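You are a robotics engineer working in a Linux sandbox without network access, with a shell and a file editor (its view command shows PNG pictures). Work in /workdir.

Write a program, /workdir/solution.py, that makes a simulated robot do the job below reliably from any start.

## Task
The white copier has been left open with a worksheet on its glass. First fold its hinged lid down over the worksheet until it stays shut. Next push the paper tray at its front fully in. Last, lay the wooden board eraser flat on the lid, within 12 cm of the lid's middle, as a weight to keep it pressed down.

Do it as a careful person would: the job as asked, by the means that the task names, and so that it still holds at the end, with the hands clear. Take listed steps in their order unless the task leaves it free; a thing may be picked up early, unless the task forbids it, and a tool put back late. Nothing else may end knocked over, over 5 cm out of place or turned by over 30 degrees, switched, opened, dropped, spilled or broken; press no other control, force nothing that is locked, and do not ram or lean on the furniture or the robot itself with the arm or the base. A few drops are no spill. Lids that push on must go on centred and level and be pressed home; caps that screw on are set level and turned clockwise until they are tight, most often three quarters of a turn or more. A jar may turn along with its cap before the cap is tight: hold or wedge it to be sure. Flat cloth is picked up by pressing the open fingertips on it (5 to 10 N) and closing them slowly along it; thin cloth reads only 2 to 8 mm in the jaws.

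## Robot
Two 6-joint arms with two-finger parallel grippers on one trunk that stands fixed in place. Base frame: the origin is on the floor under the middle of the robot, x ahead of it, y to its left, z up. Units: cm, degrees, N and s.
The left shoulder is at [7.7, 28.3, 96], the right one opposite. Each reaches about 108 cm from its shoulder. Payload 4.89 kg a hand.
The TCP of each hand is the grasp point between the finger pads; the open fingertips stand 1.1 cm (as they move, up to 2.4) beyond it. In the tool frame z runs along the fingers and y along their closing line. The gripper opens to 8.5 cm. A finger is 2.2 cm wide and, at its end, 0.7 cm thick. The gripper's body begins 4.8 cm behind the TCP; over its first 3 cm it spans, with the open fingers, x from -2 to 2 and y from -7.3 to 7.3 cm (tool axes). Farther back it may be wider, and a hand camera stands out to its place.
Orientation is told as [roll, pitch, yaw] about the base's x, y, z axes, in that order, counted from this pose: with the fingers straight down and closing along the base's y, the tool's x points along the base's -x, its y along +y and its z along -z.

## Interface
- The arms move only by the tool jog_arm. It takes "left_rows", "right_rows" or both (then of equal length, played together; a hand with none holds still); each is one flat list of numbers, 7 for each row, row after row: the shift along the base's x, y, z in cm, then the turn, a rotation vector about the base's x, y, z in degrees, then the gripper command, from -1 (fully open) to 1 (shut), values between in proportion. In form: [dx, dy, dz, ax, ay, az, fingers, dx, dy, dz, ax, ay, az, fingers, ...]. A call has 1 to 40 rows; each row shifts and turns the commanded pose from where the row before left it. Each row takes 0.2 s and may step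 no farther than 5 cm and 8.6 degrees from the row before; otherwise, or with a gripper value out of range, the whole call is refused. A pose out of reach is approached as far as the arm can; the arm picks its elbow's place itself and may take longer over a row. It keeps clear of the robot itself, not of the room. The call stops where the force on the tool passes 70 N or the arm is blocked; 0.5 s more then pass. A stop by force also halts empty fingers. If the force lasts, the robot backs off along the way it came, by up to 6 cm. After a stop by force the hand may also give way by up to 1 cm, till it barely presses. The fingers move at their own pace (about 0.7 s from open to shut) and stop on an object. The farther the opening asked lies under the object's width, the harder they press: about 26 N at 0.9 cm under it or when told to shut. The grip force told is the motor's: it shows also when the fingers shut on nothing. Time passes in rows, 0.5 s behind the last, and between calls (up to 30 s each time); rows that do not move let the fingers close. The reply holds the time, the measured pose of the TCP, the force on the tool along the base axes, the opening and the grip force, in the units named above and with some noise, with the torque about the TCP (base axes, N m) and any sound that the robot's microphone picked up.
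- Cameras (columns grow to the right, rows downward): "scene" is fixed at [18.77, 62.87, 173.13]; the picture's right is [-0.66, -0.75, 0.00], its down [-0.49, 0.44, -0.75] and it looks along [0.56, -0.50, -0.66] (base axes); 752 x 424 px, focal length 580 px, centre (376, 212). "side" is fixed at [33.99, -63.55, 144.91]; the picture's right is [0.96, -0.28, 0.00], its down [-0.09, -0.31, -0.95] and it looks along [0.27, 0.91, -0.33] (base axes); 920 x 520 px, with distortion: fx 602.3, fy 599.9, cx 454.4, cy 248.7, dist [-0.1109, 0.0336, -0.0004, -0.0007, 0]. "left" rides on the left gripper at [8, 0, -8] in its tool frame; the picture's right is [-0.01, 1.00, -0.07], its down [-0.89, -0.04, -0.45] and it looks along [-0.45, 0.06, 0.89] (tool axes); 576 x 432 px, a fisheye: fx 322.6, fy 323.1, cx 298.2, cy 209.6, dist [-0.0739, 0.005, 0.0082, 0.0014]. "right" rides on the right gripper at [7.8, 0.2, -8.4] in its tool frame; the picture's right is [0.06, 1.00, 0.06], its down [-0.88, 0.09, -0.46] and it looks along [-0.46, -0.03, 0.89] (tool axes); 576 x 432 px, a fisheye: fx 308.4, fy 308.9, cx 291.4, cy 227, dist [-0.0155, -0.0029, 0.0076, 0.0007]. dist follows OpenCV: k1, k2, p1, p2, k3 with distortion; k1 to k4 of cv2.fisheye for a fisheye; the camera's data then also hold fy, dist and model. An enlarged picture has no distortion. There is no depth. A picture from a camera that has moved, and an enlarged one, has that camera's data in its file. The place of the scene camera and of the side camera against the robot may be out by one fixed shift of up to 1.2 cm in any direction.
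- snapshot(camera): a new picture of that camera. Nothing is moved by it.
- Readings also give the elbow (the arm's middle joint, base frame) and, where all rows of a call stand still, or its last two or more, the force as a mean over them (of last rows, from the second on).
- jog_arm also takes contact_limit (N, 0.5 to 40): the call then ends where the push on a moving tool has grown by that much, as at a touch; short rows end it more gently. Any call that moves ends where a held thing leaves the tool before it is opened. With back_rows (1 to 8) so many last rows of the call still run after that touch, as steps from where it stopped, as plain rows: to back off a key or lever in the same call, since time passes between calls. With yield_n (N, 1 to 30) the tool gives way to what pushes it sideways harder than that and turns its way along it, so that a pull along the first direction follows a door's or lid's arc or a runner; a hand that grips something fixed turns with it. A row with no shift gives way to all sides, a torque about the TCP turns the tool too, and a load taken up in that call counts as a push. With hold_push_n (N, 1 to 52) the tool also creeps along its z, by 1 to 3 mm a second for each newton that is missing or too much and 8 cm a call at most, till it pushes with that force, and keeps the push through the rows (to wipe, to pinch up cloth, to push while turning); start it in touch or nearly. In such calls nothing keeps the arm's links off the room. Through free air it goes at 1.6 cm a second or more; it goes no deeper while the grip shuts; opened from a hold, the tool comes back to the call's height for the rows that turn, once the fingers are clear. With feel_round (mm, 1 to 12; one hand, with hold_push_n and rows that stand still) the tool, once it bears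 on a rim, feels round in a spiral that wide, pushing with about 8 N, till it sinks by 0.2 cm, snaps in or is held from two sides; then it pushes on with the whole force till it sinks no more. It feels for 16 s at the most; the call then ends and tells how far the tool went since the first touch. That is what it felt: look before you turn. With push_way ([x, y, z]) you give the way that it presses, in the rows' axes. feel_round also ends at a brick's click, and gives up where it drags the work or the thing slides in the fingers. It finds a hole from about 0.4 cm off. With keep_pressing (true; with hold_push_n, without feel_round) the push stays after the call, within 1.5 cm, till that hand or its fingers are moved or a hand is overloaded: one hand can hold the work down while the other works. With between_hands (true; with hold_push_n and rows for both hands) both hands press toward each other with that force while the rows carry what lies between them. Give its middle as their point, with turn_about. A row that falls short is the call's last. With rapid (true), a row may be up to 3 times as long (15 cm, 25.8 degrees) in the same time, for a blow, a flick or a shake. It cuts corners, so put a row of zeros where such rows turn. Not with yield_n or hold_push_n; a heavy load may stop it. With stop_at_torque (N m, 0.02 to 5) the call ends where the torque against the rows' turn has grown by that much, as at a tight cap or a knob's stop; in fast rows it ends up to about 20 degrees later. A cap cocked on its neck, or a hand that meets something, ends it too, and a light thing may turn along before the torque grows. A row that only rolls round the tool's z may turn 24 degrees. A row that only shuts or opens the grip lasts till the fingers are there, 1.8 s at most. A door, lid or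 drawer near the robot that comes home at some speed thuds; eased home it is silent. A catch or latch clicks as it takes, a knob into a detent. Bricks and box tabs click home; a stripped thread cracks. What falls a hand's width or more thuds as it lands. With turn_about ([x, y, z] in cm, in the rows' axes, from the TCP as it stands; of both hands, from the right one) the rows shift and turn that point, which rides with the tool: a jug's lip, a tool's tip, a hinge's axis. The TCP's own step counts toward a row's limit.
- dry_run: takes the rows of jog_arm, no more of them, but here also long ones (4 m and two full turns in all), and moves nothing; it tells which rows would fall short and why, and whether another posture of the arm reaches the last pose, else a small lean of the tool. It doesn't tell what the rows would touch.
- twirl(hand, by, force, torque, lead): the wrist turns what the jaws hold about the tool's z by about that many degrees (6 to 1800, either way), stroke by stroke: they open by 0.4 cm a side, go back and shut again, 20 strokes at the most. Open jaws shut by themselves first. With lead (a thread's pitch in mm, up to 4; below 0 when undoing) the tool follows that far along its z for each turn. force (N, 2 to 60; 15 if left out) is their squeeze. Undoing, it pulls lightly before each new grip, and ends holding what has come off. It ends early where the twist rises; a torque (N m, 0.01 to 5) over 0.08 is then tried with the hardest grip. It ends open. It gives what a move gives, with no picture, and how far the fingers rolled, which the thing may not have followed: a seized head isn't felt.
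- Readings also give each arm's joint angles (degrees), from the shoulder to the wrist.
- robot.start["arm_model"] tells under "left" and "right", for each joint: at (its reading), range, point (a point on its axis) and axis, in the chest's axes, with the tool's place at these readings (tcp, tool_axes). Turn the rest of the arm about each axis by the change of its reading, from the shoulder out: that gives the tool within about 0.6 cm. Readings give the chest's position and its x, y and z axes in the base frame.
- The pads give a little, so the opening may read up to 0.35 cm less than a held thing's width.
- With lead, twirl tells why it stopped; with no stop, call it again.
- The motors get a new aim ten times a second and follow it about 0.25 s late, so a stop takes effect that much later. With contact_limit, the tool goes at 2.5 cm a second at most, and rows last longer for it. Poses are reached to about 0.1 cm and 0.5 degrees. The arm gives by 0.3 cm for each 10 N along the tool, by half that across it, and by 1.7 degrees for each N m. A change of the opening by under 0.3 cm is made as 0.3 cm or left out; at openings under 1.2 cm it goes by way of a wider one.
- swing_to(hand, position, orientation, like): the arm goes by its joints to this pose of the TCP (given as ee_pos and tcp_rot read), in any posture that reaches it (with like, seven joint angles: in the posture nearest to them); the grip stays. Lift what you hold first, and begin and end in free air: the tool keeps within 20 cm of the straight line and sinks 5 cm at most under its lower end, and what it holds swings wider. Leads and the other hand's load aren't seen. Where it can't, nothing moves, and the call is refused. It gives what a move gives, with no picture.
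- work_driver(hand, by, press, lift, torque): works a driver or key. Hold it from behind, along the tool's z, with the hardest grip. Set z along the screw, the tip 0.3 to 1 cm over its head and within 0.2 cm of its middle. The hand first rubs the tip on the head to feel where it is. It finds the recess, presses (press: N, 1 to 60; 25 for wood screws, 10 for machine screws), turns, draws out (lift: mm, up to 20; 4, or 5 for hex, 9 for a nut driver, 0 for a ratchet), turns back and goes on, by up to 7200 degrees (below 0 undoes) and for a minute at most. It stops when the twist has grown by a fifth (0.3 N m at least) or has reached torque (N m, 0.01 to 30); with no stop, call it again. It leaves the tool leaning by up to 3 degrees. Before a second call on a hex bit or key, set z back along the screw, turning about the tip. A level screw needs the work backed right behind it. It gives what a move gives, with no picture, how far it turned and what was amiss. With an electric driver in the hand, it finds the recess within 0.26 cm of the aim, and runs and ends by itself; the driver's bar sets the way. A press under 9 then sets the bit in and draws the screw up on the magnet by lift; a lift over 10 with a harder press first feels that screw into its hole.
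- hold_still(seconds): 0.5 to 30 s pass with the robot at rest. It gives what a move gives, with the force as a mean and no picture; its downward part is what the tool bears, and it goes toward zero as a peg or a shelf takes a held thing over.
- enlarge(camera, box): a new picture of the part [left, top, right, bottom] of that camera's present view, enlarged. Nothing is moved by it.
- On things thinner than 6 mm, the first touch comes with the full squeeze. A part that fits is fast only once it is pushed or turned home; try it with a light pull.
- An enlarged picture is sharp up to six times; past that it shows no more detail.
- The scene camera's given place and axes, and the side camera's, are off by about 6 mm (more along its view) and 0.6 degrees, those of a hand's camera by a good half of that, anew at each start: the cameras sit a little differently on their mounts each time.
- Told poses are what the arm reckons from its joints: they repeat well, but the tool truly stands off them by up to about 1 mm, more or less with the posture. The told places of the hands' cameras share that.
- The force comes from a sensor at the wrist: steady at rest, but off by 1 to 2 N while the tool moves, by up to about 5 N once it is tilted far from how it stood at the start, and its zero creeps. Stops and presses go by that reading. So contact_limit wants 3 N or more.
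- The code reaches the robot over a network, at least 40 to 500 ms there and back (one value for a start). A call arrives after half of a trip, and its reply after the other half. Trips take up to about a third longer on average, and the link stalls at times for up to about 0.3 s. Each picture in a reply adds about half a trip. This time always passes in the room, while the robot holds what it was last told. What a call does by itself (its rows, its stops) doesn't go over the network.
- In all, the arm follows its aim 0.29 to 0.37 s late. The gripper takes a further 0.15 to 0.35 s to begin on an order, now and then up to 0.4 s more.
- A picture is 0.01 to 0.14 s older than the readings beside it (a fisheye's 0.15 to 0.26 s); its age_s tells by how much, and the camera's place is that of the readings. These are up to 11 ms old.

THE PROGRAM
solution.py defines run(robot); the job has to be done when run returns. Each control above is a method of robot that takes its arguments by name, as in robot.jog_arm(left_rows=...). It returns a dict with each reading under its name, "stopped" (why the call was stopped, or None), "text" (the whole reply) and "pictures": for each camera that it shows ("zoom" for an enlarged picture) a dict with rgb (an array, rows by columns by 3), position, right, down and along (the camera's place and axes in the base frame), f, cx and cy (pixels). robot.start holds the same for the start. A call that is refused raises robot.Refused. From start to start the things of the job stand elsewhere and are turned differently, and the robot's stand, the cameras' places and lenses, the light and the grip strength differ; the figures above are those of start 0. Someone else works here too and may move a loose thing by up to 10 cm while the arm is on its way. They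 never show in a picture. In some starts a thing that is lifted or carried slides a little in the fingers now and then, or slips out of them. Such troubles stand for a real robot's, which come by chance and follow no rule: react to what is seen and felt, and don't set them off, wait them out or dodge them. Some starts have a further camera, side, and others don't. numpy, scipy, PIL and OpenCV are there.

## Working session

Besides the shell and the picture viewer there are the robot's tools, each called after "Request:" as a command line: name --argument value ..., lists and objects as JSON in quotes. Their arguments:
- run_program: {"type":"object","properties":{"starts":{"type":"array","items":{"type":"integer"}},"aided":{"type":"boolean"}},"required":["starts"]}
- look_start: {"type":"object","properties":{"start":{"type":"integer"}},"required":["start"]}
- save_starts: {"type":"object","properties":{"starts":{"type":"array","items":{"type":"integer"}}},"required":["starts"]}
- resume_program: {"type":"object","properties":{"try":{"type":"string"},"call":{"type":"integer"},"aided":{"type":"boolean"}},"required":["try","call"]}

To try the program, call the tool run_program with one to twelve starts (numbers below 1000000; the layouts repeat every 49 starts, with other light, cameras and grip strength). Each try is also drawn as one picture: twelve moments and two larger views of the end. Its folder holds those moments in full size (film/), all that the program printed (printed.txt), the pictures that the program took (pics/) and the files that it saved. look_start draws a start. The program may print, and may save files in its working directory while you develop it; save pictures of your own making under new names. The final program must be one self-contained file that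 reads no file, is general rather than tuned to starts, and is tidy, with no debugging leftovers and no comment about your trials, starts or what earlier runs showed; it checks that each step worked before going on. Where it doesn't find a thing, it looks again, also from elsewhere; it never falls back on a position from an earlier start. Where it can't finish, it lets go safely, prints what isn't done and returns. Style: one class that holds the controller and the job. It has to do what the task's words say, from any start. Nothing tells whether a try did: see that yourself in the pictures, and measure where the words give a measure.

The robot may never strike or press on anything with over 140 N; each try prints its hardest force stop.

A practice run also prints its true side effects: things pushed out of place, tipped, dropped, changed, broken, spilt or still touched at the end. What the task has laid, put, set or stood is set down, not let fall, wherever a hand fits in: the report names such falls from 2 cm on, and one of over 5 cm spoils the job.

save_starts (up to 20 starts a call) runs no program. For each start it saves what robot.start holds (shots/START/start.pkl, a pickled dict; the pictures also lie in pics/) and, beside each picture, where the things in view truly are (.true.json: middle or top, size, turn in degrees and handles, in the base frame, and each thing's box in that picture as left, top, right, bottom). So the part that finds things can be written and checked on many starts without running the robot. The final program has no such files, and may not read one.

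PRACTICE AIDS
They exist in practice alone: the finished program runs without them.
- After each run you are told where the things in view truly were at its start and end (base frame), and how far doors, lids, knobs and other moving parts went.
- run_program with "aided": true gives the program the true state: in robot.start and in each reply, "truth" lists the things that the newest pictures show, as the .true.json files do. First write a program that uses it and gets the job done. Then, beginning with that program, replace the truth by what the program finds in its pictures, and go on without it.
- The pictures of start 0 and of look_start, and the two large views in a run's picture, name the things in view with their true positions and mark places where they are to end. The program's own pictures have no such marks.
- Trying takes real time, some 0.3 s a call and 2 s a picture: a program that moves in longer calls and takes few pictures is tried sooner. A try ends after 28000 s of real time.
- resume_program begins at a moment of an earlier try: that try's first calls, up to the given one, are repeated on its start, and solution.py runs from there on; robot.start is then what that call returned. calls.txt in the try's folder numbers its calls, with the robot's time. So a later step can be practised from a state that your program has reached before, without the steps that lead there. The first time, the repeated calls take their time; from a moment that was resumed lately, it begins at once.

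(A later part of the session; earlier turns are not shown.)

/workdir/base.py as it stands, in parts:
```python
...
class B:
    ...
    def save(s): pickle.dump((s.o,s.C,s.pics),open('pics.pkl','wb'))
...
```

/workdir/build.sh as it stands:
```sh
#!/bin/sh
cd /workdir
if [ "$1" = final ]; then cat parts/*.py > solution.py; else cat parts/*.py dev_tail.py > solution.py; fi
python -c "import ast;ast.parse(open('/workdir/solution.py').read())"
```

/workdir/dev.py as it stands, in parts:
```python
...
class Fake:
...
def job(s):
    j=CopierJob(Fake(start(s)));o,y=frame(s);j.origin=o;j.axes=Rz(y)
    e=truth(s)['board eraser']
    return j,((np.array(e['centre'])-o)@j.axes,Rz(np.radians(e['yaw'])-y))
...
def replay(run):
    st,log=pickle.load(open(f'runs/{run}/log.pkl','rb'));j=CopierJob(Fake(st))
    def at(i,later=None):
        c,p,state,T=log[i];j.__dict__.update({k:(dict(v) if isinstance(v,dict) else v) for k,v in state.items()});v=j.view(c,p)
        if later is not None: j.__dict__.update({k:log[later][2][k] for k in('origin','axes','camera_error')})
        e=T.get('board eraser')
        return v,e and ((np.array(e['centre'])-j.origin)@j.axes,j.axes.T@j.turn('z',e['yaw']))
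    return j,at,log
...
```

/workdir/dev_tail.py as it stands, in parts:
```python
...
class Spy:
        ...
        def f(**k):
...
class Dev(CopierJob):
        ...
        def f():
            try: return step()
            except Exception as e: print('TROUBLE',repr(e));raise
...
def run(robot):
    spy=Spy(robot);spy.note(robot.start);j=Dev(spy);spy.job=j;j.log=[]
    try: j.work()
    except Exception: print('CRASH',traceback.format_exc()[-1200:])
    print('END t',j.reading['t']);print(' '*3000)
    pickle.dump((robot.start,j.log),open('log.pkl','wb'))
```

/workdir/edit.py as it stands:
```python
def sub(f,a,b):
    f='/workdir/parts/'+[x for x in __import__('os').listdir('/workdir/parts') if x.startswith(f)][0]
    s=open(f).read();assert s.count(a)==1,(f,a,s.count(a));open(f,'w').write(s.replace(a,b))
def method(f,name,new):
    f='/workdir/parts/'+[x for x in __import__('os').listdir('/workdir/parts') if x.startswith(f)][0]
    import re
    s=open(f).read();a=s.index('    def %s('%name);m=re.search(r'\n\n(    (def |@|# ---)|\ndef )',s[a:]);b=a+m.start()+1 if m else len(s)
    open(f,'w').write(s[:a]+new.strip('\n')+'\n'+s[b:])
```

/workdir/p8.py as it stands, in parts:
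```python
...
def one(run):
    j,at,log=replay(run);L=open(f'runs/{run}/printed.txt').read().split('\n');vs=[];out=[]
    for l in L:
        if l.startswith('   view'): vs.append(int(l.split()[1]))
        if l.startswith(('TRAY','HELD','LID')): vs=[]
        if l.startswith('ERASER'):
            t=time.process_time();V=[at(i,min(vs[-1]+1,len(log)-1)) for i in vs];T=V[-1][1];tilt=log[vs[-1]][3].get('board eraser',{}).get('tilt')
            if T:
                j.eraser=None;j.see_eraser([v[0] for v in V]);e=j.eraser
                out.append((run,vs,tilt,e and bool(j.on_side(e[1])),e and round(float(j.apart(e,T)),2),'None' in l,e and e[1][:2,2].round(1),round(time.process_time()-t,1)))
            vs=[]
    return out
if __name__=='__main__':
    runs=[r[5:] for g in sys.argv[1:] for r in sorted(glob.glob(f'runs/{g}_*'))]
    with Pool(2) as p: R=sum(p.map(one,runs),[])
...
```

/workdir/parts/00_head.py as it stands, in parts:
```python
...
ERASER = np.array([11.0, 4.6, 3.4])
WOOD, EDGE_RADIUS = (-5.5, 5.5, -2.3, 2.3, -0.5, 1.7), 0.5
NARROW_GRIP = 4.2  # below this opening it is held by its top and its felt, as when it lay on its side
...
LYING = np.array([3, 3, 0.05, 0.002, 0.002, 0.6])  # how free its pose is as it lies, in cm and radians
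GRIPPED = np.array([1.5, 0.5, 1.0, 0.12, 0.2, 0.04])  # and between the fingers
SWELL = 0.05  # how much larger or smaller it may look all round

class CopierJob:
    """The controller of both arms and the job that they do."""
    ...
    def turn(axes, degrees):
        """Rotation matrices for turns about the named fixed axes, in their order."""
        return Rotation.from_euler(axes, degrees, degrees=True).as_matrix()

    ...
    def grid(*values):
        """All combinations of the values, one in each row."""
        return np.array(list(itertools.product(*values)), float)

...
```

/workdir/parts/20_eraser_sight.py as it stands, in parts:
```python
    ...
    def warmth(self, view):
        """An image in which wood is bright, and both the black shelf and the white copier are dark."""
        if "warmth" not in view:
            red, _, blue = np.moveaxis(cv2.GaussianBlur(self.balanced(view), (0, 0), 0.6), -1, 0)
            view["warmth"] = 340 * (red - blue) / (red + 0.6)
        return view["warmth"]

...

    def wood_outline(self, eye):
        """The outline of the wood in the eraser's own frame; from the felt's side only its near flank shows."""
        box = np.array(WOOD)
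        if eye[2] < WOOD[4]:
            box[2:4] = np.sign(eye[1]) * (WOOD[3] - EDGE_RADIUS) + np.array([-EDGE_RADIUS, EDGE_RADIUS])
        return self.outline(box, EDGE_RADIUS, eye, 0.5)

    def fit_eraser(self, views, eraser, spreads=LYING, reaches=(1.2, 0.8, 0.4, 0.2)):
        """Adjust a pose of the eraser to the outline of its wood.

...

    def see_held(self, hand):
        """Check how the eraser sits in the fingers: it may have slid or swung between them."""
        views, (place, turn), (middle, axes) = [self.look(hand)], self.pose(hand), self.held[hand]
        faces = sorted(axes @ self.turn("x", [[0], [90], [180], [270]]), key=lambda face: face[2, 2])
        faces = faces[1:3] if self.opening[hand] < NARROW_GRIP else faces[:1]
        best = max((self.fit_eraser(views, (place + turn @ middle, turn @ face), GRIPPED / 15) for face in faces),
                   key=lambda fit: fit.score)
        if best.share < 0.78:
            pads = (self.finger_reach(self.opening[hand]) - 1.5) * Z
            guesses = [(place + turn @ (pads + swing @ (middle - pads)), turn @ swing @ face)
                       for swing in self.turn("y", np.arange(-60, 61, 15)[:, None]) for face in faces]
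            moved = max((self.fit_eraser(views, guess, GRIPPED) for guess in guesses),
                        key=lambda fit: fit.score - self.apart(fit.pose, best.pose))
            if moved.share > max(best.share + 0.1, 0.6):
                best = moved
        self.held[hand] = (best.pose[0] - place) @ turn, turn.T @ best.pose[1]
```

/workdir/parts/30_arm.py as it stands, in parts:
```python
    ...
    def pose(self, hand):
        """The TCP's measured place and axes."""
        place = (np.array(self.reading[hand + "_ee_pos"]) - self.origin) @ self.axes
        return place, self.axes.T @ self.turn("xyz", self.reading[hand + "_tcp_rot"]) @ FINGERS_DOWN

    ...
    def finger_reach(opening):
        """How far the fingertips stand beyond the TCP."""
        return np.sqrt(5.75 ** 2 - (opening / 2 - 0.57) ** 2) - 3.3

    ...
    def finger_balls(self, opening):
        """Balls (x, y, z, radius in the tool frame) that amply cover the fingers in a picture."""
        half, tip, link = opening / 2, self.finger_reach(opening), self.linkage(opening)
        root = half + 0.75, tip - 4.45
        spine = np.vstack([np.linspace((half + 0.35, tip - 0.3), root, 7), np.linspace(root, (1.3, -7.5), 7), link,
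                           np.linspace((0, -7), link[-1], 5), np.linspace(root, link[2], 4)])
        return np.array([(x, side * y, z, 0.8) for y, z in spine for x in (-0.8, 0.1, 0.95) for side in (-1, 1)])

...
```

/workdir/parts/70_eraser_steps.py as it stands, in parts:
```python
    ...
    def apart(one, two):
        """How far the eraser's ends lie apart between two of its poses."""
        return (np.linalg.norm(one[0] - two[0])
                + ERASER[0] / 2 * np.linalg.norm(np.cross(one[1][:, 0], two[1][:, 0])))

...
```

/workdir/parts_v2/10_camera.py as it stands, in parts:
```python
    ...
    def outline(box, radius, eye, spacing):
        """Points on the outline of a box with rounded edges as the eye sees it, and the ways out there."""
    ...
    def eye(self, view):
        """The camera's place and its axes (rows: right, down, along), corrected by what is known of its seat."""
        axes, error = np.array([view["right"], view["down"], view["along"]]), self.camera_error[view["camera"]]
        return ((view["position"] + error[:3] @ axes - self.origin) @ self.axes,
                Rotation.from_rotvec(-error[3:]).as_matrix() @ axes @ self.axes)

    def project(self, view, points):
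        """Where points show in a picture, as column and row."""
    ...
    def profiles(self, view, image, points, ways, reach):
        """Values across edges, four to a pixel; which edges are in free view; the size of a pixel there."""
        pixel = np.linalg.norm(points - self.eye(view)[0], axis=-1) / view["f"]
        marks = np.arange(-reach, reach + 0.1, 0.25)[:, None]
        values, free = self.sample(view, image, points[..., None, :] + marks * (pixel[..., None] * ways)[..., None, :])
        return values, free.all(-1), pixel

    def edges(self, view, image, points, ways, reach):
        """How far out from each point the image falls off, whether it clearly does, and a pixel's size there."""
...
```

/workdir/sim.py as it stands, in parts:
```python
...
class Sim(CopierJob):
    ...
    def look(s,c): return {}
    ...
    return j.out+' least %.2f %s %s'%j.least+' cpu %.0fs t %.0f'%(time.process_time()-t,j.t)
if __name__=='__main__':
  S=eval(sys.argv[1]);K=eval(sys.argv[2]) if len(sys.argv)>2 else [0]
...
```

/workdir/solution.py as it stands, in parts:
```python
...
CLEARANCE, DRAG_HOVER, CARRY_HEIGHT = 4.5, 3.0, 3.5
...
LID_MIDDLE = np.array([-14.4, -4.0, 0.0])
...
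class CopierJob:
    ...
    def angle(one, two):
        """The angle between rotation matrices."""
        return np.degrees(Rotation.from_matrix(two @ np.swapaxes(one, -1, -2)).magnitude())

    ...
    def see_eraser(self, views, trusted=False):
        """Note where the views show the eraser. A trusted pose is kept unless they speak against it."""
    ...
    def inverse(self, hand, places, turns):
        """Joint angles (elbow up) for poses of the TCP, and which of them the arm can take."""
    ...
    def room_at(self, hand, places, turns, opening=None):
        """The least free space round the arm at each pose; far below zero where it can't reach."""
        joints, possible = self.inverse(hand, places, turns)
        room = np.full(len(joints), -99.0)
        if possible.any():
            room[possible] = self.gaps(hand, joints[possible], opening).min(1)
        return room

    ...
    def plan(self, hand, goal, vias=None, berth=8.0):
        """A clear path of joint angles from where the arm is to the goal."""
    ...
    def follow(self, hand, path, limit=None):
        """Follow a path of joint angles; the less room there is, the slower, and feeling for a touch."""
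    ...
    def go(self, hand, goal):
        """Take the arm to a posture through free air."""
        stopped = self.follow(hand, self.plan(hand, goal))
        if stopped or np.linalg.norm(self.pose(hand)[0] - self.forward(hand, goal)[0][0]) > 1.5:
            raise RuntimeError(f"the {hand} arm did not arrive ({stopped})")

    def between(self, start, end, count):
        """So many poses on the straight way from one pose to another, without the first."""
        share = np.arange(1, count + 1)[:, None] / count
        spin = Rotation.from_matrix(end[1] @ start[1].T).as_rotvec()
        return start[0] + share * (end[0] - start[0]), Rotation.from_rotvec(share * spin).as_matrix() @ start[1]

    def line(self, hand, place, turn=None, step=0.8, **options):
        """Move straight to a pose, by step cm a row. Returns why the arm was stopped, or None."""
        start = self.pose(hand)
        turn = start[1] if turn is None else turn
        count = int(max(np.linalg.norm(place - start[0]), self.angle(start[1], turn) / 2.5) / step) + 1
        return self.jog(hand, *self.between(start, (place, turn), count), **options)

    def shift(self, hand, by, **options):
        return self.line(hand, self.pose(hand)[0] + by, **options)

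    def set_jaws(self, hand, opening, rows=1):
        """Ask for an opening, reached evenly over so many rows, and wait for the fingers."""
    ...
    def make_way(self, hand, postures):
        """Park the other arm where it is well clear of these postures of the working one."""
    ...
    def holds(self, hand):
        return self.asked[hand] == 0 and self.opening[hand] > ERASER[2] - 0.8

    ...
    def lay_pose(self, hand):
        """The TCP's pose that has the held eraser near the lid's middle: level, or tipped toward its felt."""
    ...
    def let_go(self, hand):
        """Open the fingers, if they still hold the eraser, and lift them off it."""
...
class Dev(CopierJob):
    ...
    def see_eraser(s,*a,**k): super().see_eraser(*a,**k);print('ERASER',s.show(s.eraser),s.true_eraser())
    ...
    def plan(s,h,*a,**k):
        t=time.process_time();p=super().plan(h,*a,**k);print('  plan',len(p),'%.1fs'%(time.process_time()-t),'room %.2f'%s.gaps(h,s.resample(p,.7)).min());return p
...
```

View /workdir/v/a.png

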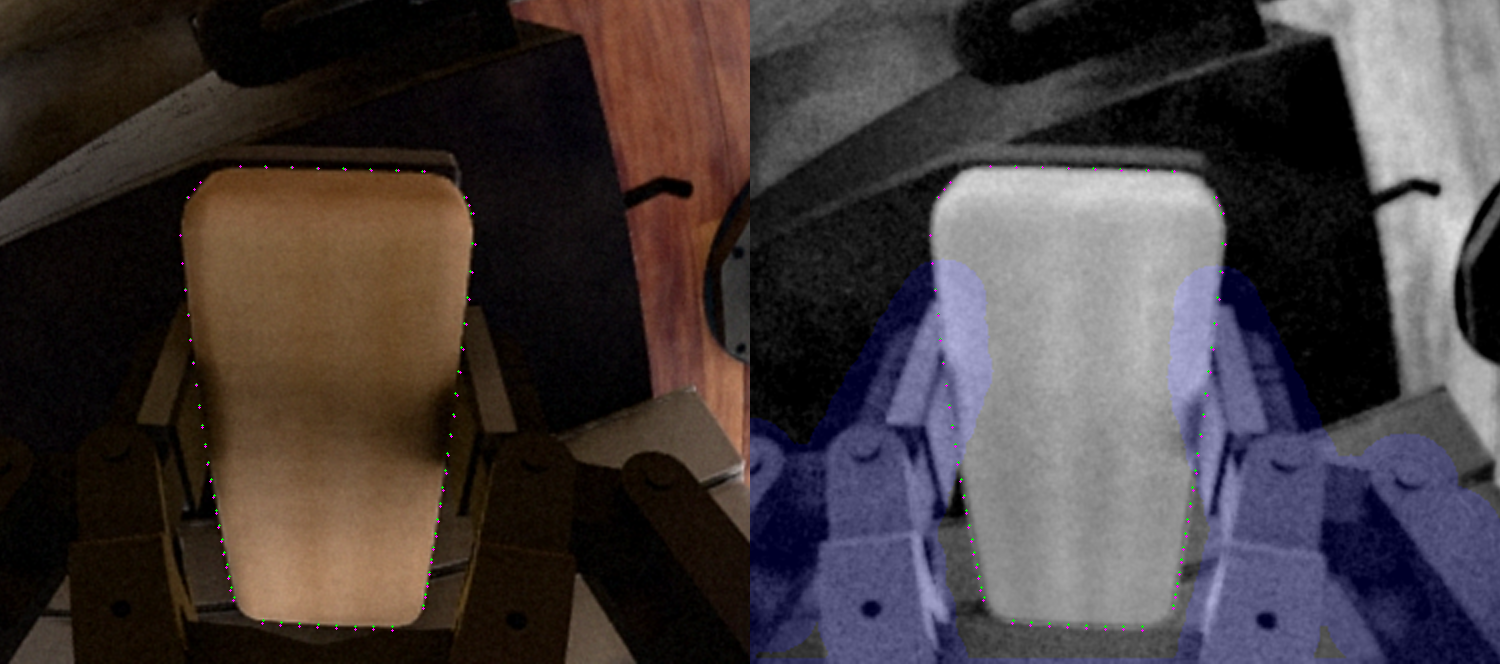

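```bash
cd /workdir && cat > p11.py <<'E'
from dev import *
from multiprocessing import Pool
np.set_printoptions(precision=2,suppress=True,linewidth=200)
def one(run):
    try: j,at,log=replay(run)
    except Exception as e: return []
    L=open(f'runs/{run}/printed.txt').read().split('\n');out=[];first=None
    for l in L:
        if l.startswith('   view'): i=int(l.split()[1])
        if l.startswith('PICK'): first=None
        if l.startswith('HELD'):
            v,T=at(i);h=v['camera'];tilt=log[i][3].get('board eraser',{}).get('tilt')
            if first is None: first=j.held[h]
            middle,axes=first;place,turn=j.pose(h);views=[v]
            best=j.fit_eraser(views,(place+turn@middle,turn@axes),GRIPPED/15)
            pads=(j.finger_reach(j.opening[h])-1.5)*Z
            guesses=[(place+turn@(pads+swing@(middle-pads)),turn@swing@axes) for swing in j.turn("y",np.arange(-60,61,15)[:,None])]
            moved=max((j.fit_eraser(views,g,GRIPPED) for g in guesses),key=lambda f:f.score-j.apart(f.pose,best.pose))
            e=[-1,-1] if T is None else [np.linalg.norm(f.pose[0]-T[0]) for f in(best,moved)]
            out.append((run.replace('start',''),i,best.shown,best.share,moved.shown,moved.share,j.apart(moved.pose,best.pose),*e,place[2]))
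    return out
if __name__=='__main__':
    runs=[r[5:] for g in sys.argv[1:] for r in sorted(glob.glob(f'runs/{g}_*'))]
    with Pool(2) as p: R=sum(p.map(one,runs),[])
    print(len(R),np.percentile([r[3] for r in R],[0,5,10,25,50,90]),np.percentile([r[2] for r in R],[0,5,10,25,50,90]))
    for r in R:
        if r[3]<.8 or r[7]>.45: print('%s:%d same n%d %.2f | moved n%d %.2f apart %.1f | err %.2f %.2f z %.0f'%r)
E
OMP_NUM_THREADS=1 python p11.py "01[789]" "02?"
```

```text
150 [0.08 0.6  0.66 0.86 0.94 0.95] [11.   16.   17.9  28.25 33.   40.1 ]
018_11:19 same n46 0.73 | moved n51 0.87 apart 0.8 | err 0.06 0.31 z -5
018_13:19 same n33 0.69 | moved n38 0.82 apart 1.7 | err 0.20 0.73 z -5
018_13:20 same n33 0.69 | moved n35 0.89 apart 1.6 | err 0.23 0.98 z 7
018_4:19 same n29 0.65 | moved n26 0.86 apart 0.2 | err 0.11 0.14 z -5
018_4:20 same n29 0.94 | moved n33 0.94 apart 0.3 | err 27.03 27.04 z 7
019_23:23 same n36 0.66 | moved n36 0.89 apart 1.8 | err 0.48 0.56 z -5
019_23:24 same n37 0.69 | moved n40 0.93 apart 1.0 | err 0.17 0.42 z 7
021_20:21 same n15 0.12 | moved n54 0.96 apart 2.0 | err 0.72 1.05 z -5
021_20:22 same n15 0.12 | moved n58 0.97 apart 3.1 | err 0.73 1.47 z 7
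021_24:23 same n17 0.74 | moved n19 0.67 apart 0.4 | err 0.26 0.06 z -5
021_30:21 same n27 0.66 | moved n27 0.93 apart 0.3 | err 0.17 0.02 z -5
021_30:22 same n36 0.26 | moved n39 0.95 apart 0.5 | err 0.26 0.29 z 8
021_59:21 same n46 0.62 | moved n46 0.96 apart 0.3 | err 0.19 0.04 z -5
021_59:22 same n50 0.73 | moved n48 0.96 apart 0.2 | err 0.24 0.21 z 7
021_9:24 same n37 0.95 | moved n37 0.95 apart 0.2 | err 30.53 30.60 z 7
023_33:22 same n31 0.79 | moved n31 0.94 apart 0.3 | err 0.23 0.20 z -5
024_34:21 same n33 0.66 | moved n33 0.94 apart 0.4 | err 0.46 0.23 z -5
024_34:22 same n33 0.66 | moved n34 0.94 apart 0.2 | err 0.54 0.39 z 6
025_64:24 same n30 0.72 | moved n28 0.93 apart 0.4 | err -1.00 -1.00 z -5
025_73:24 same n32 0.68 | moved n34 0.86 apart 0.5 | err -1.00 -1.00 z -5
025_73:25 same n36 0.61 | moved n35 0.95 apart 0.3 | err -1.00 -1.00 z 8
028_114:15 same n15 0.59 | moved n22 0.92 apart 3.8 | err 0.23 1.42 z -4
028_99:15 same n34 0.64 | moved n21 0.91 apart 1.7 | err 0.02 0.72 z -5
028_99:32 same n11 0.08 | moved n16 0.44 apart 1.6 | err 0.73 0.73 z -5
028_99:33 same n23 0.20 | moved n32 0.50 apart 3.1 | err 0.72 0.91 z 7
029_106:22 same n25 0.56 | moved n34 0.89 apart 1.1 | err 0.31 0.41 z 8
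029_107:28 same n31 0.88 | moved n32 0.94 apart 0.4 | err 10.92 11.03 z 7
029_99:19 same n35 0.57 | moved n18 0.90 apart 2.9 | err 0.17 1.19 z -5
029_99:22 same n27 0.69 | moved n18 0.90 apart 2.3 | err 0.13 0.96 z -5
```

```bash
cd /workdir && cat > p12.py <<'E'
from dev import *
from PIL import Image
np.set_printoptions(precision=2,suppress=True,linewidth=220)
ims=[]
for a in sys.argv[1:]:
    run,i=a.split(':');i=int(i);j,at,log=replay(run.replace('_','_start'));v,T=at(i)
    h=v['camera'];P,R=j.pose(h);m,ax=j.held[h];g=(P+R@m,R@ax)
    middle,axes=j.fit_eraser([v],g,GRIPPED/15).pose;lens=j.eye(v)[0]
    rim,out=j.wood_outline((lens-middle)@axes);points,ways=middle+rim@axes.T,out@axes.T
    span=int(.2*v['f']/np.linalg.norm(lens-middle))+2
    miss,clear,pixel=j.edges(v,j.warmth(v),points,ways,span);values,shown,_=j.profiles(v,j.warmth(v),points,ways,span+3)
    w=np.clip(j.warmth(v)*2,0,255).astype(np.uint8);im=cv2.resize(np.dstack([w,w,w+40*(1-v['free'])]),None,fx=1.5,fy=1.5)
    for p,c,s,mi,o in zip((j.project(v,points)+.5)*1.5,clear,shown,miss,values[:,-1]):
        if s: cv2.circle(im,p.astype(int).tolist(),2,(0,255,0) if c and abs(mi)<.19 else (255,255,0) if c else (255,0,0) if o<40 else (0,0,255),-1)
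    ims.append(im[130:,220:680]);print(a,'op',j.opening[h],log[i][3].get('board eraser',{}).get('size'))
n=(len(ims)+1)//2;ims+=[ims[0]*0]
Image.fromarray(np.vstack([np.hstack(ims[:n]),np.hstack(ims[n:2*n])])).save('v/a.png')
E
python p12.py 029_99:22 029_99:19 018_13:19 019_23:23 021_20:21 028_114:15 021_59:21 024_34:21
```

```text
029_99:22 op 4.65 [11.0, 4.6, 3.4]
029_99:19 op 4.84 [11.0, 4.6, 3.4]
018_13:19 op 4.65 [11.0, 4.6, 3.4]
019_23:23 op 4.61 [11.0, 4.6, 3.4]
021_20:21 op 4.73 [11.0, 4.6, 3.4]
028_114:15 op 4.9 [11.0, 4.6, 3.4]
021_59:21 op 4.64 [11.0, 4.6, 3.4]
024_34:21 op 4.61 [11.0, 4.6, 3.4]
```

View /workdir/v/a.png

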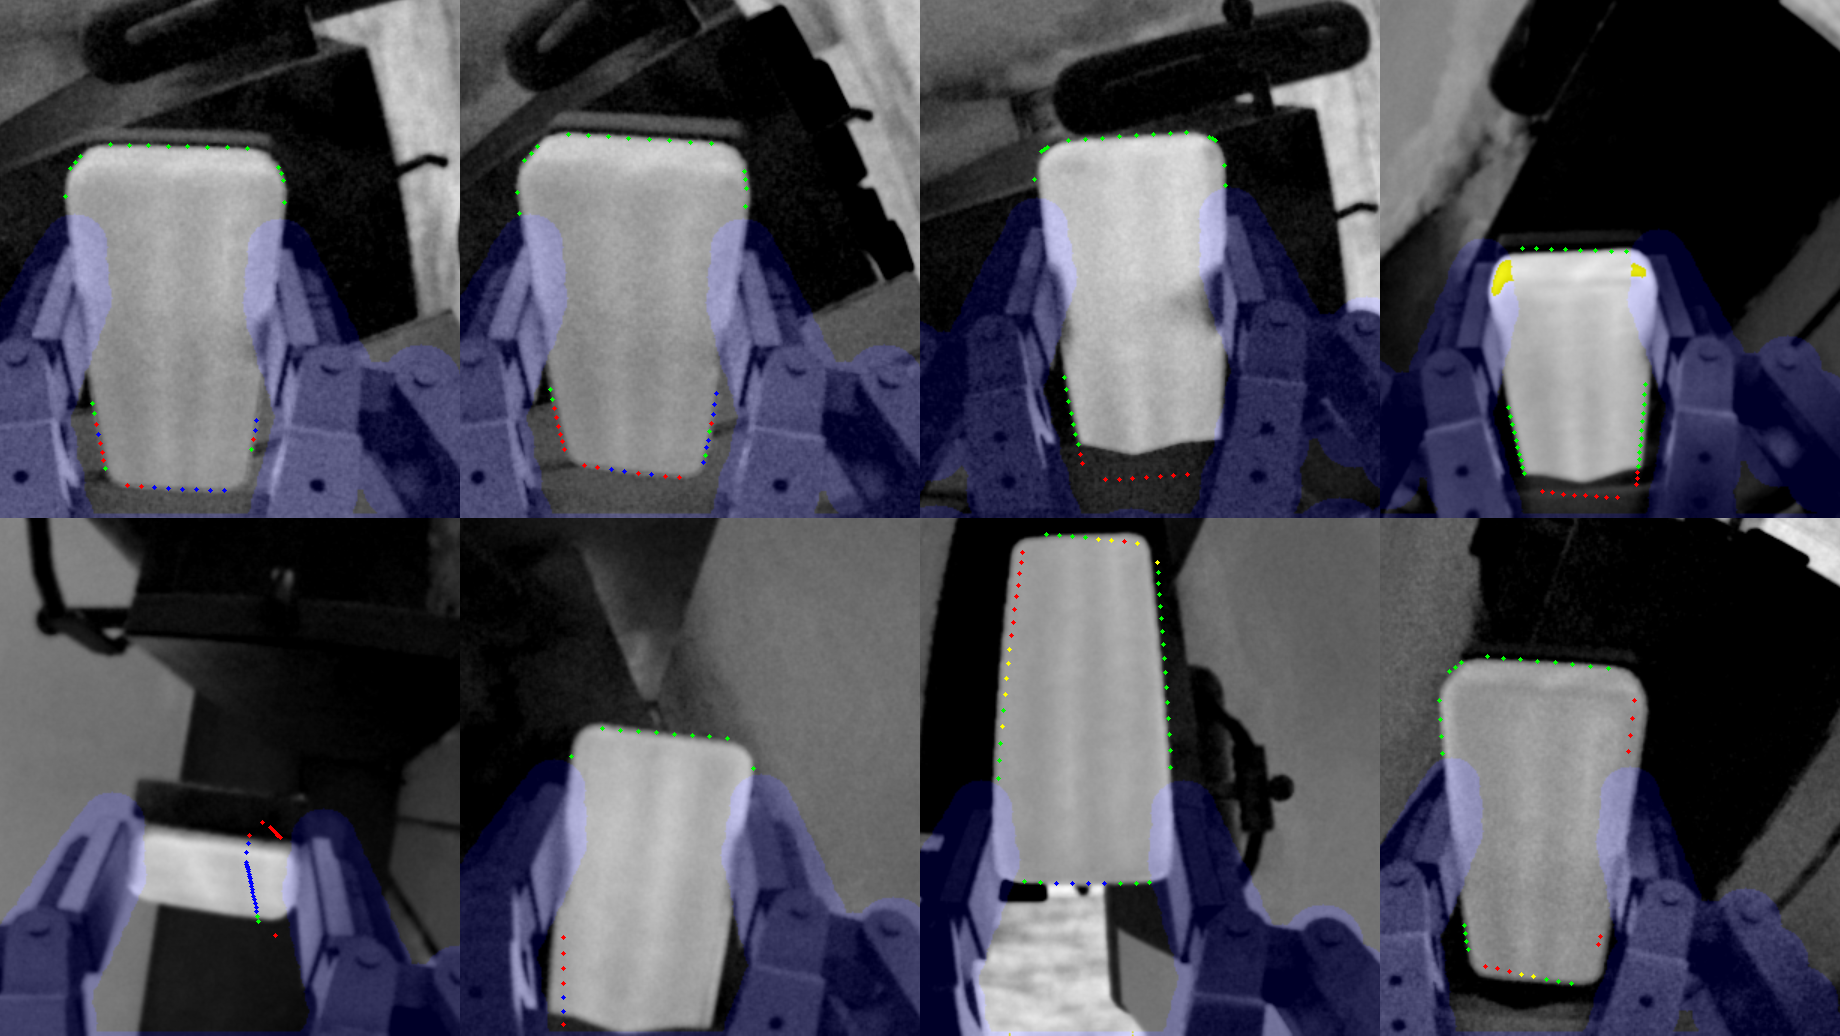

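```bash
cd /workdir && cp -r parts parts_v3 && python - <<'E'
from edit import *
sub('30','''        return np.array([(x, side * y, z, 0.8) for y, z in spine for x in (-0.8, 0.1, 0.95) for side in (-1, 1)])''',
'''        palm = self.grid((-1.2, 0, 1.2), np.arange(-2, 2.1, 0.5), (-5.6, -6.6), [0.8])
        return np.vstack([palm, *((x, side * y, z, 0.8) for y, z in spine for x in (-0.8, 0.1, 0.95) for side in (-1, 1))])''')
sub('30','that amply cover the fingers in a picture','that amply cover the fingers and the palm in a picture')
sub('20','if eye[2] < WOOD[4]:','if eye[2] < WOOD[4] and abs(eye[1]) > 2 * WOOD[3]:')
E
python p12.py 029_99:22 029_99:19 018_13:19 019_23:23 021_20:21 028_114:15 021_59:21 024_34:21 >/dev/null
```

```text
(no output)
```

View /workdir/v/a.png

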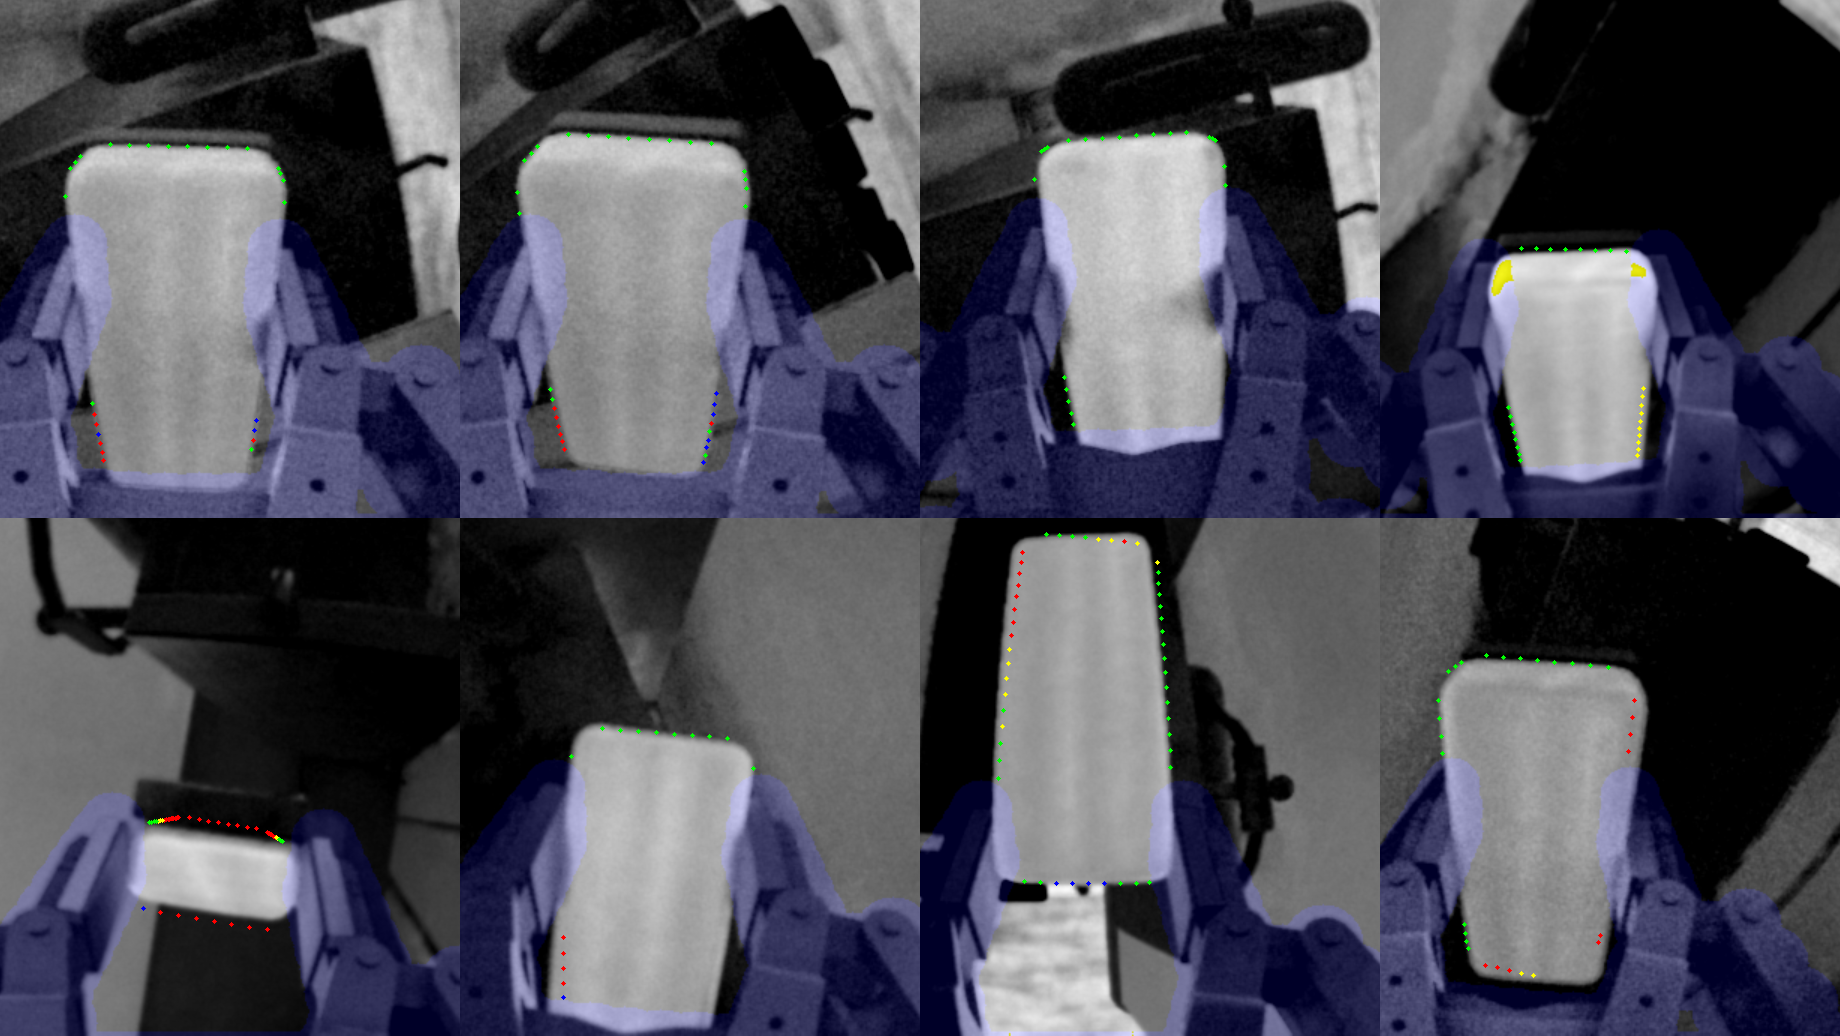

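```bash
cd /workdir && python - <<'E'
from edit import *
method('20','wood_outline','''
    def wood_outline(self, eye):
        """The outline of the wood in the eraser's own frame; from the felt's side only a flank or an end shows."""
        box = np.reshape(WOOD, (3, 2))
        if eye[2] < WOOD[4]:
            axis = int(abs(eye[1]) > ERASER[1])
            box[axis] = np.sign(eye[axis]) * (box[axis, 1] - EDGE_RADIUS) + np.array([-EDGE_RADIUS, EDGE_RADIUS])
        return self.outline(box.ravel(), EDGE_RADIUS, eye, 0.5)
''')
method('20','see_held','''
    def see_held(self, hand):
        """Check how the eraser sits in the fingers: it may have slid or swung between them."""
        views, (place, turn), (middle, axes) = [self.look(hand)], self.pose(hand), self.held[hand]
        faces = sorted(axes @ self.turn("x", [[0], [90], [180], [270]]), key=lambda face: face[2, 2])
        faces = faces[1:3] if self.opening[hand] < NARROW_GRIP else faces[:1]
        best = max((self.fit_eraser(views, (place + turn @ middle, turn @ face), GRIPPED) for face in faces),
                   key=lambda fit: fit.score)
        if best.share < 0.55:
            pads = (self.finger_reach(self.opening[hand]) - 1.5) * Z
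            guesses = [(place + turn @ (pads + swing @ (middle - pads)), turn @ swing @ face)
                       for swing in self.turn("y", np.arange(-60, 61, 10)[:, None]) for face in faces]
            moved = max((self.fit_eraser(views, guess, SLID) for guess in guesses),
                        key=lambda fit: fit.score - self.apart(fit.pose, best.pose))
            if moved.share > 0.75 and moved.score > 2 * best.score + 5:
                best = moved
        self.held[hand] = (best.pose[0] - place) @ turn, turn.T @ best.pose[1]
''')
sub('00','''GRIPPED = np.array([1.5, 0.5, 1.0, 0.12, 0.2, 0.04])  # and between the fingers
''','''GRIPPED = np.array([0.25, 0.25, 0.12, 0.01, 0.01, 0.02])  # as it sits between the fingers
SLID = np.array([1.5, 0.4, 0.5, 0.03, 0.08, 0.03])  # and once it has moved between them
''')
E
cat > p13.py <<'E'
from dev import *
from multiprocessing import Pool
np.set_printoptions(precision=2,suppress=True,linewidth=200)
CASES=[(0,0,0),(0,1,0),(0,-1,0),(0,0,-.8),(12,0,0),(-12,0,0),(25,0,0),(-25,0,0),(40,0,0),(-40,0,0)]
def one(run):
    try: j,at,log=replay(run)
    except Exception as e: return []
    L=open(f'runs/{run}/printed.txt').read().split('\n');out=[];first=None
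    for l in L:
        if l.startswith('   view'): i=int(l.split()[1])
        if l.startswith('PICK'): first=None
        if l.startswith('HELD'):
            v,T=at(i);h=v['camera']
            if j.opening[h]<4.2 or (run=='029_start99' and i>23): continue
            if first is None: first=j.held[h]
            middle,axes=first;place,turn=j.pose(h);j.look=lambda c:v;pads=(j.finger_reach(j.opening[h])-1.5)*Z;r=[]
            for a,dx,dz in CASES:
                sw=j.turn('y',a);j.held[h]=(pads+sw@(middle-pads)+(dx,0,dz),sw@axes);j.see_held(h);m,ax=j.held[h]
                r.append((abs((m-middle)@axes[:,2]),np.degrees(np.arccos(min(1,ax[:,2]@axes[:,2])))))
            out.append((run+':%d'%i,r))
    return out
if __name__=='__main__':
    runs=[r[5:] for g in sys.argv[1:] for r in sorted(glob.glob(f'runs/{g}_*'))]
    with Pool(2) as p: R=sum(p.map(one,runs),[])
    A=np.array([r[1] for r in R])
    for k,c in enumerate(CASES): print(c,'dz',np.percentile(A[:,k,0],[50,75,90,100]),'tilt',np.percentile(A[:,k,1],[50,75,90,100]))
    for r in R:
        if r[1][0][0]>.4 or r[1][0][1]>3: print(r[0],np.array(r[1][0]))
E
OMP_NUM_THREADS=1 timeout 570 python p13.py "01[789]" "02?"
```

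```text
(0, 0, 0) dz [0.03 0.05 0.08 0.18] tilt [0.06 0.13 0.19 0.54]
(0, 1, 0) dz [0.13 0.23 0.39 1.29] tilt [ 0.1   0.17  0.3  15.75]
(0, -1, 0) dz [0.14 0.25 0.39 1.28] tilt [ 0.12  0.21  0.49 15.66]
(0, 0, -0.8) dz [0.66 0.73 0.75 1.26] tilt [ 0.11  0.33  0.55 15.77]
(12, 0, 0) dz [0.28 0.5  0.81 1.24] tilt [11.78 11.9  11.95 13.1 ]
(-12, 0, 0) dz [0.27 0.4  0.6  1.04] tilt [11.83 11.93 11.96 12.49]
(25, 0, 0) dz [0.37 0.75 1.3  2.3 ] tilt [24.1  24.75 24.89 24.96]
(-25, 0, 0) dz [0.47 0.83 1.19 2.17] tilt [24.63 24.9  24.98 24.99]
(40, 0, 0) dz [0.22 0.98 1.86 3.08] tilt [  1.94  39.41  39.84 173.63]
(-40, 0, 0) dz [0.89 1.38 1.83 2.96] tilt [39.57 39.88 39.94 40.  ]
```

```bash
cd /workdir && cat > p14.py <<'E'
from dev import *
np.set_printoptions(precision=2,suppress=True,linewidth=200)
for run in [r[5:] for g in sys.argv[1:] for r in sorted(glob.glob(f'runs/{g}_*'))]:
    try: st,log=pickle.load(open(f'runs/{run}/log.pkl','rb'));j=CopierJob(Fake(st))
    except Exception: continue
    L=open(f'runs/{run}/printed.txt').read().split('\n');first=None;o=[]
    for l in L:
        if l.startswith('   view'): i=int(l.split()[1])
        if l.startswith('PICK'): first=None
        if l.startswith('HELD'):
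            c,p,state,T=log[i];j.__dict__.update(state);e=T.get('board eraser')
            if not e: continue
            if first is None: first=j.held[c]
            P,R=j.pose(c);d=((np.array(e['centre'])-j.origin)@j.axes-P-R@first[0])@(R@first[1]);t=np.degrees(np.arccos(min(1,(R@first[1])[2,2])))
            if np.linalg.norm(d)<8 and (abs(d[2])>.25 or abs(d[0])>.4 or abs(e['tilt']-t)>2.5): o.append('%d %s tilt %s vs %.0f'%(i,d,e['tilt'],t))
    if o: print(run,*o,sep=' | ')
E
python p14.py "01[789]" "02?"; grep -h "^GRASP" runs/02[345]*/printed.txt | awk '$3>0.3' | cut -c1-90 | head -50
```

```text
018_start10 | 27 [ 0.06 -0.07  0.2 ] tilt 5 vs 0 | 28 [0.11 0.01 0.11] tilt 5 vs 0
018_start15 | 19 [ 0.04 -0.    0.23] tilt 4 vs 0 | 20 [0.09 0.02 0.2 ] tilt 4 vs 0
018_start16 | 19 [-0.01  0.01  0.3 ] tilt 5 vs 1 | 20 [ 0.02 -0.02  0.31] tilt 4 vs 0
019_start19 | 19 [-0.    0.04  0.05] tilt 3 vs 0 | 20 [-0.11  0.02  0.11] tilt 4 vs 0
019_start23 | 23 [-0.09  0.05  0.47] tilt 9 vs 0 | 24 [-0.05 -0.05  0.05] tilt 11 vs 1
019_start25 | 19 [0.24 0.03 0.29] tilt 7 vs 0 | 20 [0.13 0.08 0.21] tilt 7 vs 0
019_start27 | 21 [0.02 0.01 0.22] tilt 4 vs 0 | 22 [ 0.02 -0.01  0.2 ] tilt 5 vs 0
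019_start28 | 21 [ 0.05  0.07 -0.14] tilt 4 vs 0 | 22 [-0.04  0.06 -0.11] tilt 3 vs 0
019_start32 | 23 [ 0.05 -0.02 -0.23] tilt 3 vs 0 | 24 [ 0.06 -0.07 -0.43] tilt 7 vs 0
021_start20 | 21 [-0.59 -0.4  -0.07] tilt 2 vs 0 | 22 [-0.59 -0.43 -0.09] tilt 6 vs 6
021_start24 | 23 [-0.08  0.18  0.14] tilt 4 vs 0 | 24 [-0.14  0.22  0.02] tilt 4 vs 0
021_start30 | 21 [-0.07  0.17 -0.01] tilt 13 vs 0 | 22 [-0.13  0.18 -0.2 ] tilt 13 vs 0
021_start54 | 22 [-0.02 -0.08 -0.16] tilt 4 vs 0
021_start59 | 21 [-0.05 -0.12  0.18] tilt 9 vs 0 | 22 [ 0.02 -0.16  0.21] tilt 2 vs 7
023_start31 | 20 [ 0.04 -0.02  0.16] tilt 3 vs 0 | 21 [ 0.07 -0.01  0.11] tilt 3 vs 0
023_start33 | 22 [0.12 0.04 0.3 ] tilt 8 vs 0 | 23 [0.1  0.03 0.34] tilt 8 vs 0
023_start51 | 19 [-0.02  0.06  0.05] tilt 3 vs 0 | 20 [-0.05  0.05  0.09] tilt 3 vs 0
023_start62 | 20 [-0.02  0.01 -0.18] tilt 4 vs 0
023_start63 | 20 [-0.05  0.06 -0.11] tilt 3 vs 0
024_start34 | 21 [ 0.02 -0.07  0.48] tilt 9 vs 0 | 22 [ 0.05 -0.03  0.55] tilt 2 vs 7
024_start71 | 24 [-0.06 -0.06  0.14] tilt 3 vs 0
024_start72 | 22 [-0.07  0.07  0.08] tilt 3 vs 0 | 23 [-0.04  0.11  0.02] tilt 3 vs 0
028_start105 | 18 [-0.06 -0.    0.25] tilt 3 vs 0 | 19 [-0.03 -0.03  0.26] tilt 3 vs 0
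028_start98 | 18 [ 0.1  -0.    0.17] tilt 5 vs 0
028_start99 | 32 [0.07 0.05 0.72] tilt 89 vs 0 | 33 [0.08 0.09 0.71] tilt 88 vs 0
029_start106 | 22 [ 0.3   0.1  -0.04] tilt 10 vs 0
029_start98 | 21 [0.05 0.06 0.32] tilt 7 vs 0
GRASP merit 1.26 room 1.62 right [  0.  -22.   -2.5  -0.5   0.    0. ] 6.5 0.3s
GRASP merit 1.14 room 1.22 right [  0.  -14.   -3.5  -0.5   0.    0. ] 6.5 0.2s
GRASP merit 1.15 room 1.47 right [  0.  -24.   -5.   -1.3   0.    0. ] 6.5 0.1s
GRASP merit 1.10 room 1.39 right [  0.  -22.   -7.5  -1.3   0.    0. ] 6.5 0.1s
GRASP merit 0.43 room 0.91 right [  0.  -44.    0.   -4.1   0.    0. ] 6.5 0.3s
GRASP merit 0.91 room 1.33 left [  0.  -38.   10.   -1.8   0.    0. ] 6.5 0.1s
GRASP merit 1.20 room 1.43 right [  0.  -18.    3.5  -0.5   0.    0. ] 6.5 0.3s
GRASP merit 0.69 room 0.95 right [  0.   16.  -10.   -3.1   0.    0. ] 6.5 0.2s
GRASP merit 1.06 room 1.14 right [ 0.  16.  -1.  -1.8  0.   0. ] 6.5 0.3s
GRASP merit 0.99 room 1.47 right [  0.  -42.    1.   -2.3   0.    0. ] 6.5 0.3s
GRASP merit 0.76 room 1.02 right [ 0.  26.   5.  -3.6  0.   0. ] 6.5 0.2s
GRASP merit 0.50 room 1.80 right [  0.    8.  -23.   -1.3   0.    0. ] 7.0 0.1s
GRASP merit 0.45 room 0.91 right [  0.  -44.    0.   -4.1   0.    0. ] 6.5 0.3s
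GRASP merit 1.27 room 1.75 right [ 0.   2.  -9.  -0.5  0.   0. ] 6.5 0.3s
GRASP merit 0.42 room 1.88 right [  0.   10.  -20.5  -1.8   1.    0. ] 8.5 0.1s
GRASP merit 1.29 room 2.09 right [ 0.  10.  -8.5 -2.3  0.   0. ] 6.5 0.3s
GRASP merit 1.21 room 1.56 right [ 0.  28.   3.5  0.   0.   0. ] 6.5 0.3s
GRASP merit 1.21 room 1.54 right [ 0.  22.   5.   0.5  0.   0. ] 6.5 0.3s
GRASP merit 0.39 room 0.72 right [  0.  -10.  -14.   -1.3   0.    0. ] 7.0 0.2s
GRASP merit 1.45 room 2.28 left [  0.  -10.   -7.   -0.5   0.    0. ] 6.5 0.3s
GRASP merit 1.47 room 2.15 right [ 0.   4.  -1.  -1.3  0.   0. ] 6.5 0.4s
GRASP merit 1.34 room 1.84 left [  0.  -18.    4.5   0.    0.    0. ] 6.5 0.4s
GRASP merit 1.48 room 2.22 left [  0.  -20.    0.   -0.5   0.    0. ] 6.5 0.3s
GRASP merit 1.15 room 1.40 right [ 0.  14.  -1.5 -1.8  0.   0. ] 6.5 0.3s
GRASP merit 0.94 room 1.28 right [ 0.  10.   2.  -2.3  1.   0. ] 8.5 0.3s
GRASP merit 1.48 room 2.35 left [180.    6.    0.   -1.3   0.    0. ] 6.5 0.3s
GRASP merit 1.43 room 2.18 right [ 0.   8.  -3.5 -1.8  0.   0. ] 6.5 0.4s
GRASP merit 1.31 room 2.18 left [  0.  -32.   -8.5  -1.3   0.    0. ] 6.5 0.2s
GRASP merit 1.31 room 2.19 left [  0.  -32.   -8.5  -1.3   0.    0. ] 6.5 0.2s
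GRASP merit 0.80 room 1.07 right [  0.  -38.    9.   -2.3   0.    0. ] 6.5 0.4s
GRASP merit 0.74 room 1.30 right [180.   16.   -4.   -3.6   1.    0. ] 8.5 0.3s
GRASP merit 0.92 room 1.56 right [180.   14.   -3.5  -3.1   1.    0. ] 8.5 0.3s
GRASP merit 1.16 room 1.57 right [ 0.  14.  -7.5 -1.8  0.   0. ] 6.5 0.3s
GRASP merit 1.13 room 1.39 right [ 0.  12.  -7.5 -1.3  0.   0. ] 6.5 0.3s
GRASP merit 0.63 room 1.05 right [ 0.  30.   5.5 -3.1  1.   0. ] 8.5 0.3s
GRASP merit 1.10 room 1.43 right [  0.  -14.  -11.   -0.5   0.    0. ] 6.5 0.2s
GRASP merit 0.98 room 1.02 right [  0.  -18.   -7.5  -1.3   0.    0. ] 6.5 0.2s
GRASP merit 0.51 room 1.84 left [  0.  -20.  -23.   -0.5   0.    0. ] 7.0 0.4s
```

```bash
cd /workdir && python - <<'E'
from edit import *
method('20','see_held','''
    def see_held(self, hand):
        """Check how the eraser sits in the fingers: it may have slid, or rolled onto another face as they shut."""
        views, (place, turn), (middle, axes) = [self.look(hand)], self.pose(hand), self.held[hand]
        faces = sorted(axes @ self.turn("x", [[0], [90], [180], [270]]), key=lambda face: face[2, 2])
        faces = faces[1:3] if self.opening[hand] < NARROW_GRIP else faces[:1]
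        fits = [self.fit_eraser(views, (place + turn @ middle, turn @ face), GRIPPED) for face in faces]
        middle, axes = max(fits, key=lambda fit: fit.score).pose
        self.held[hand] = (middle - place) @ turn, turn.T @ axes
''')
sub('00','''SLID = np.array([1.5, 0.4, 0.5, 0.03, 0.08, 0.03])  # and once it has moved between them
''','')
sub('00','# as it sits between the fingers','# and as it sits between the fingers')
method('70','carry','''
    def carry(self, hand, height):
        """Take the held eraser, so high over the lid, to above where it is to lie. Tells whether it was stopped."""
        (place, turn), (end, end_turn) = self.pose(hand), self.lay_pose(hand)
        end = end + height * Z
        corner = np.array([*place[:2], max(end[2], place[2])]), turn
        places, turns = map(np.concatenate, zip(self.between((place, turn), corner, 2),
                                                self.between(corner, (end, end_turn), 5)))
        joints, possible = self.inverse(hand, places, turns)
        self.make_way(hand, joints[possible])
        return bool(self.follow(hand, self.plan(hand, joints[-1], joints[:-1][possible[:-1]], berth=3.0), limit=12))
''')
method('70','lay','''
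    def lower(self, hand, place, turn):
        """Lower the held eraser to a pose till it bears. Returns how far above that pose the hand then stands."""
        self.line(hand, place + 2.5 * Z, turn, contact_limit=8)
        for limit in (7, 15):
            if self.holds(hand) and self.pose(hand)[0][2] > place[2] + 0.4:
                self.line(hand, place - 1.2 * Z, turn, step=0.15, contact_limit=limit)
        return self.pose(hand)[0][2] - place[2]

    def lay(self, hand):
        """Carry the eraser over the lid, set it down there and let go. Tells whether it got there in the hand.

        An early touch is believed only once it has come again.
        """
        height, slack = CARRY_HEIGHT, 1.2
        for _ in range(7):
            if not self.holds(hand):
                break
            self.see_held(hand)
            place, turn = self.lay_pose(hand)
            if np.linalg.norm((self.pose(hand)[0] - place)[:2]) > 6 or self.angle(self.pose(hand)[1], turn) > 25:
                height += 2.5 * self.carry(hand, height)
            elif self.lower(hand, place, turn) < slack:
                break
            else:
                slack *= 2.2
        else:
            raise RuntimeError("the eraser could not be brought down on the lid")
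        arrived = self.holds(hand)
        self.let_go(hand)
        self.see_eraser([self.look(hand)])
        return arrived
''')
E
cat > probe5.py <<'E'

def fo(s,hand,path,limit=None):
    if s.held and not hasattr(s,'dropped'):
        s.dropped=1
        CopierJob.follow(s,hand,path,limit);m,a=s.held[hand];R=s.pose(hand)[1];ax=(R@a)[:,0];opt=[]
        for sg in (-78,78):
            for yaw in range(-180,181,15):
              for z in (5.,6.,7.,8.):
                for spot in ((-2,-3),(-8,-3),(-11,0),(-4,-13)):
                  T=s.turn('z',yaw)@Rotation.from_rotvec(ax*sg,degrees=True).as_matrix()@R;P=LID_MIDDLE+(*spot,z)-T@m
                  opt.append((3*min(s.room_at(hand,P,T)[0],.8)-abs(yaw)/200-z/2,P,T,z))
        _,P,T,z=max(opt,key=lambda o:o[0]);q=s.inverse(hand,P,T)[0];s.make_way(hand,q);s.go(hand,q[0]);print('FAULT side',_,z);s.set_jaws(hand,5.6);s.shift(hand,-5*T[:,2]+Z,step=2.5);s.set_jaws(hand,0.);s.shift(hand,4*Z);return 'left'
    return CopierJob.follow(s,hand,path,limit)
Dev.follow=fo
E
./build.sh && cat probe5.py >> solution.py
```

```text
(no output)
```

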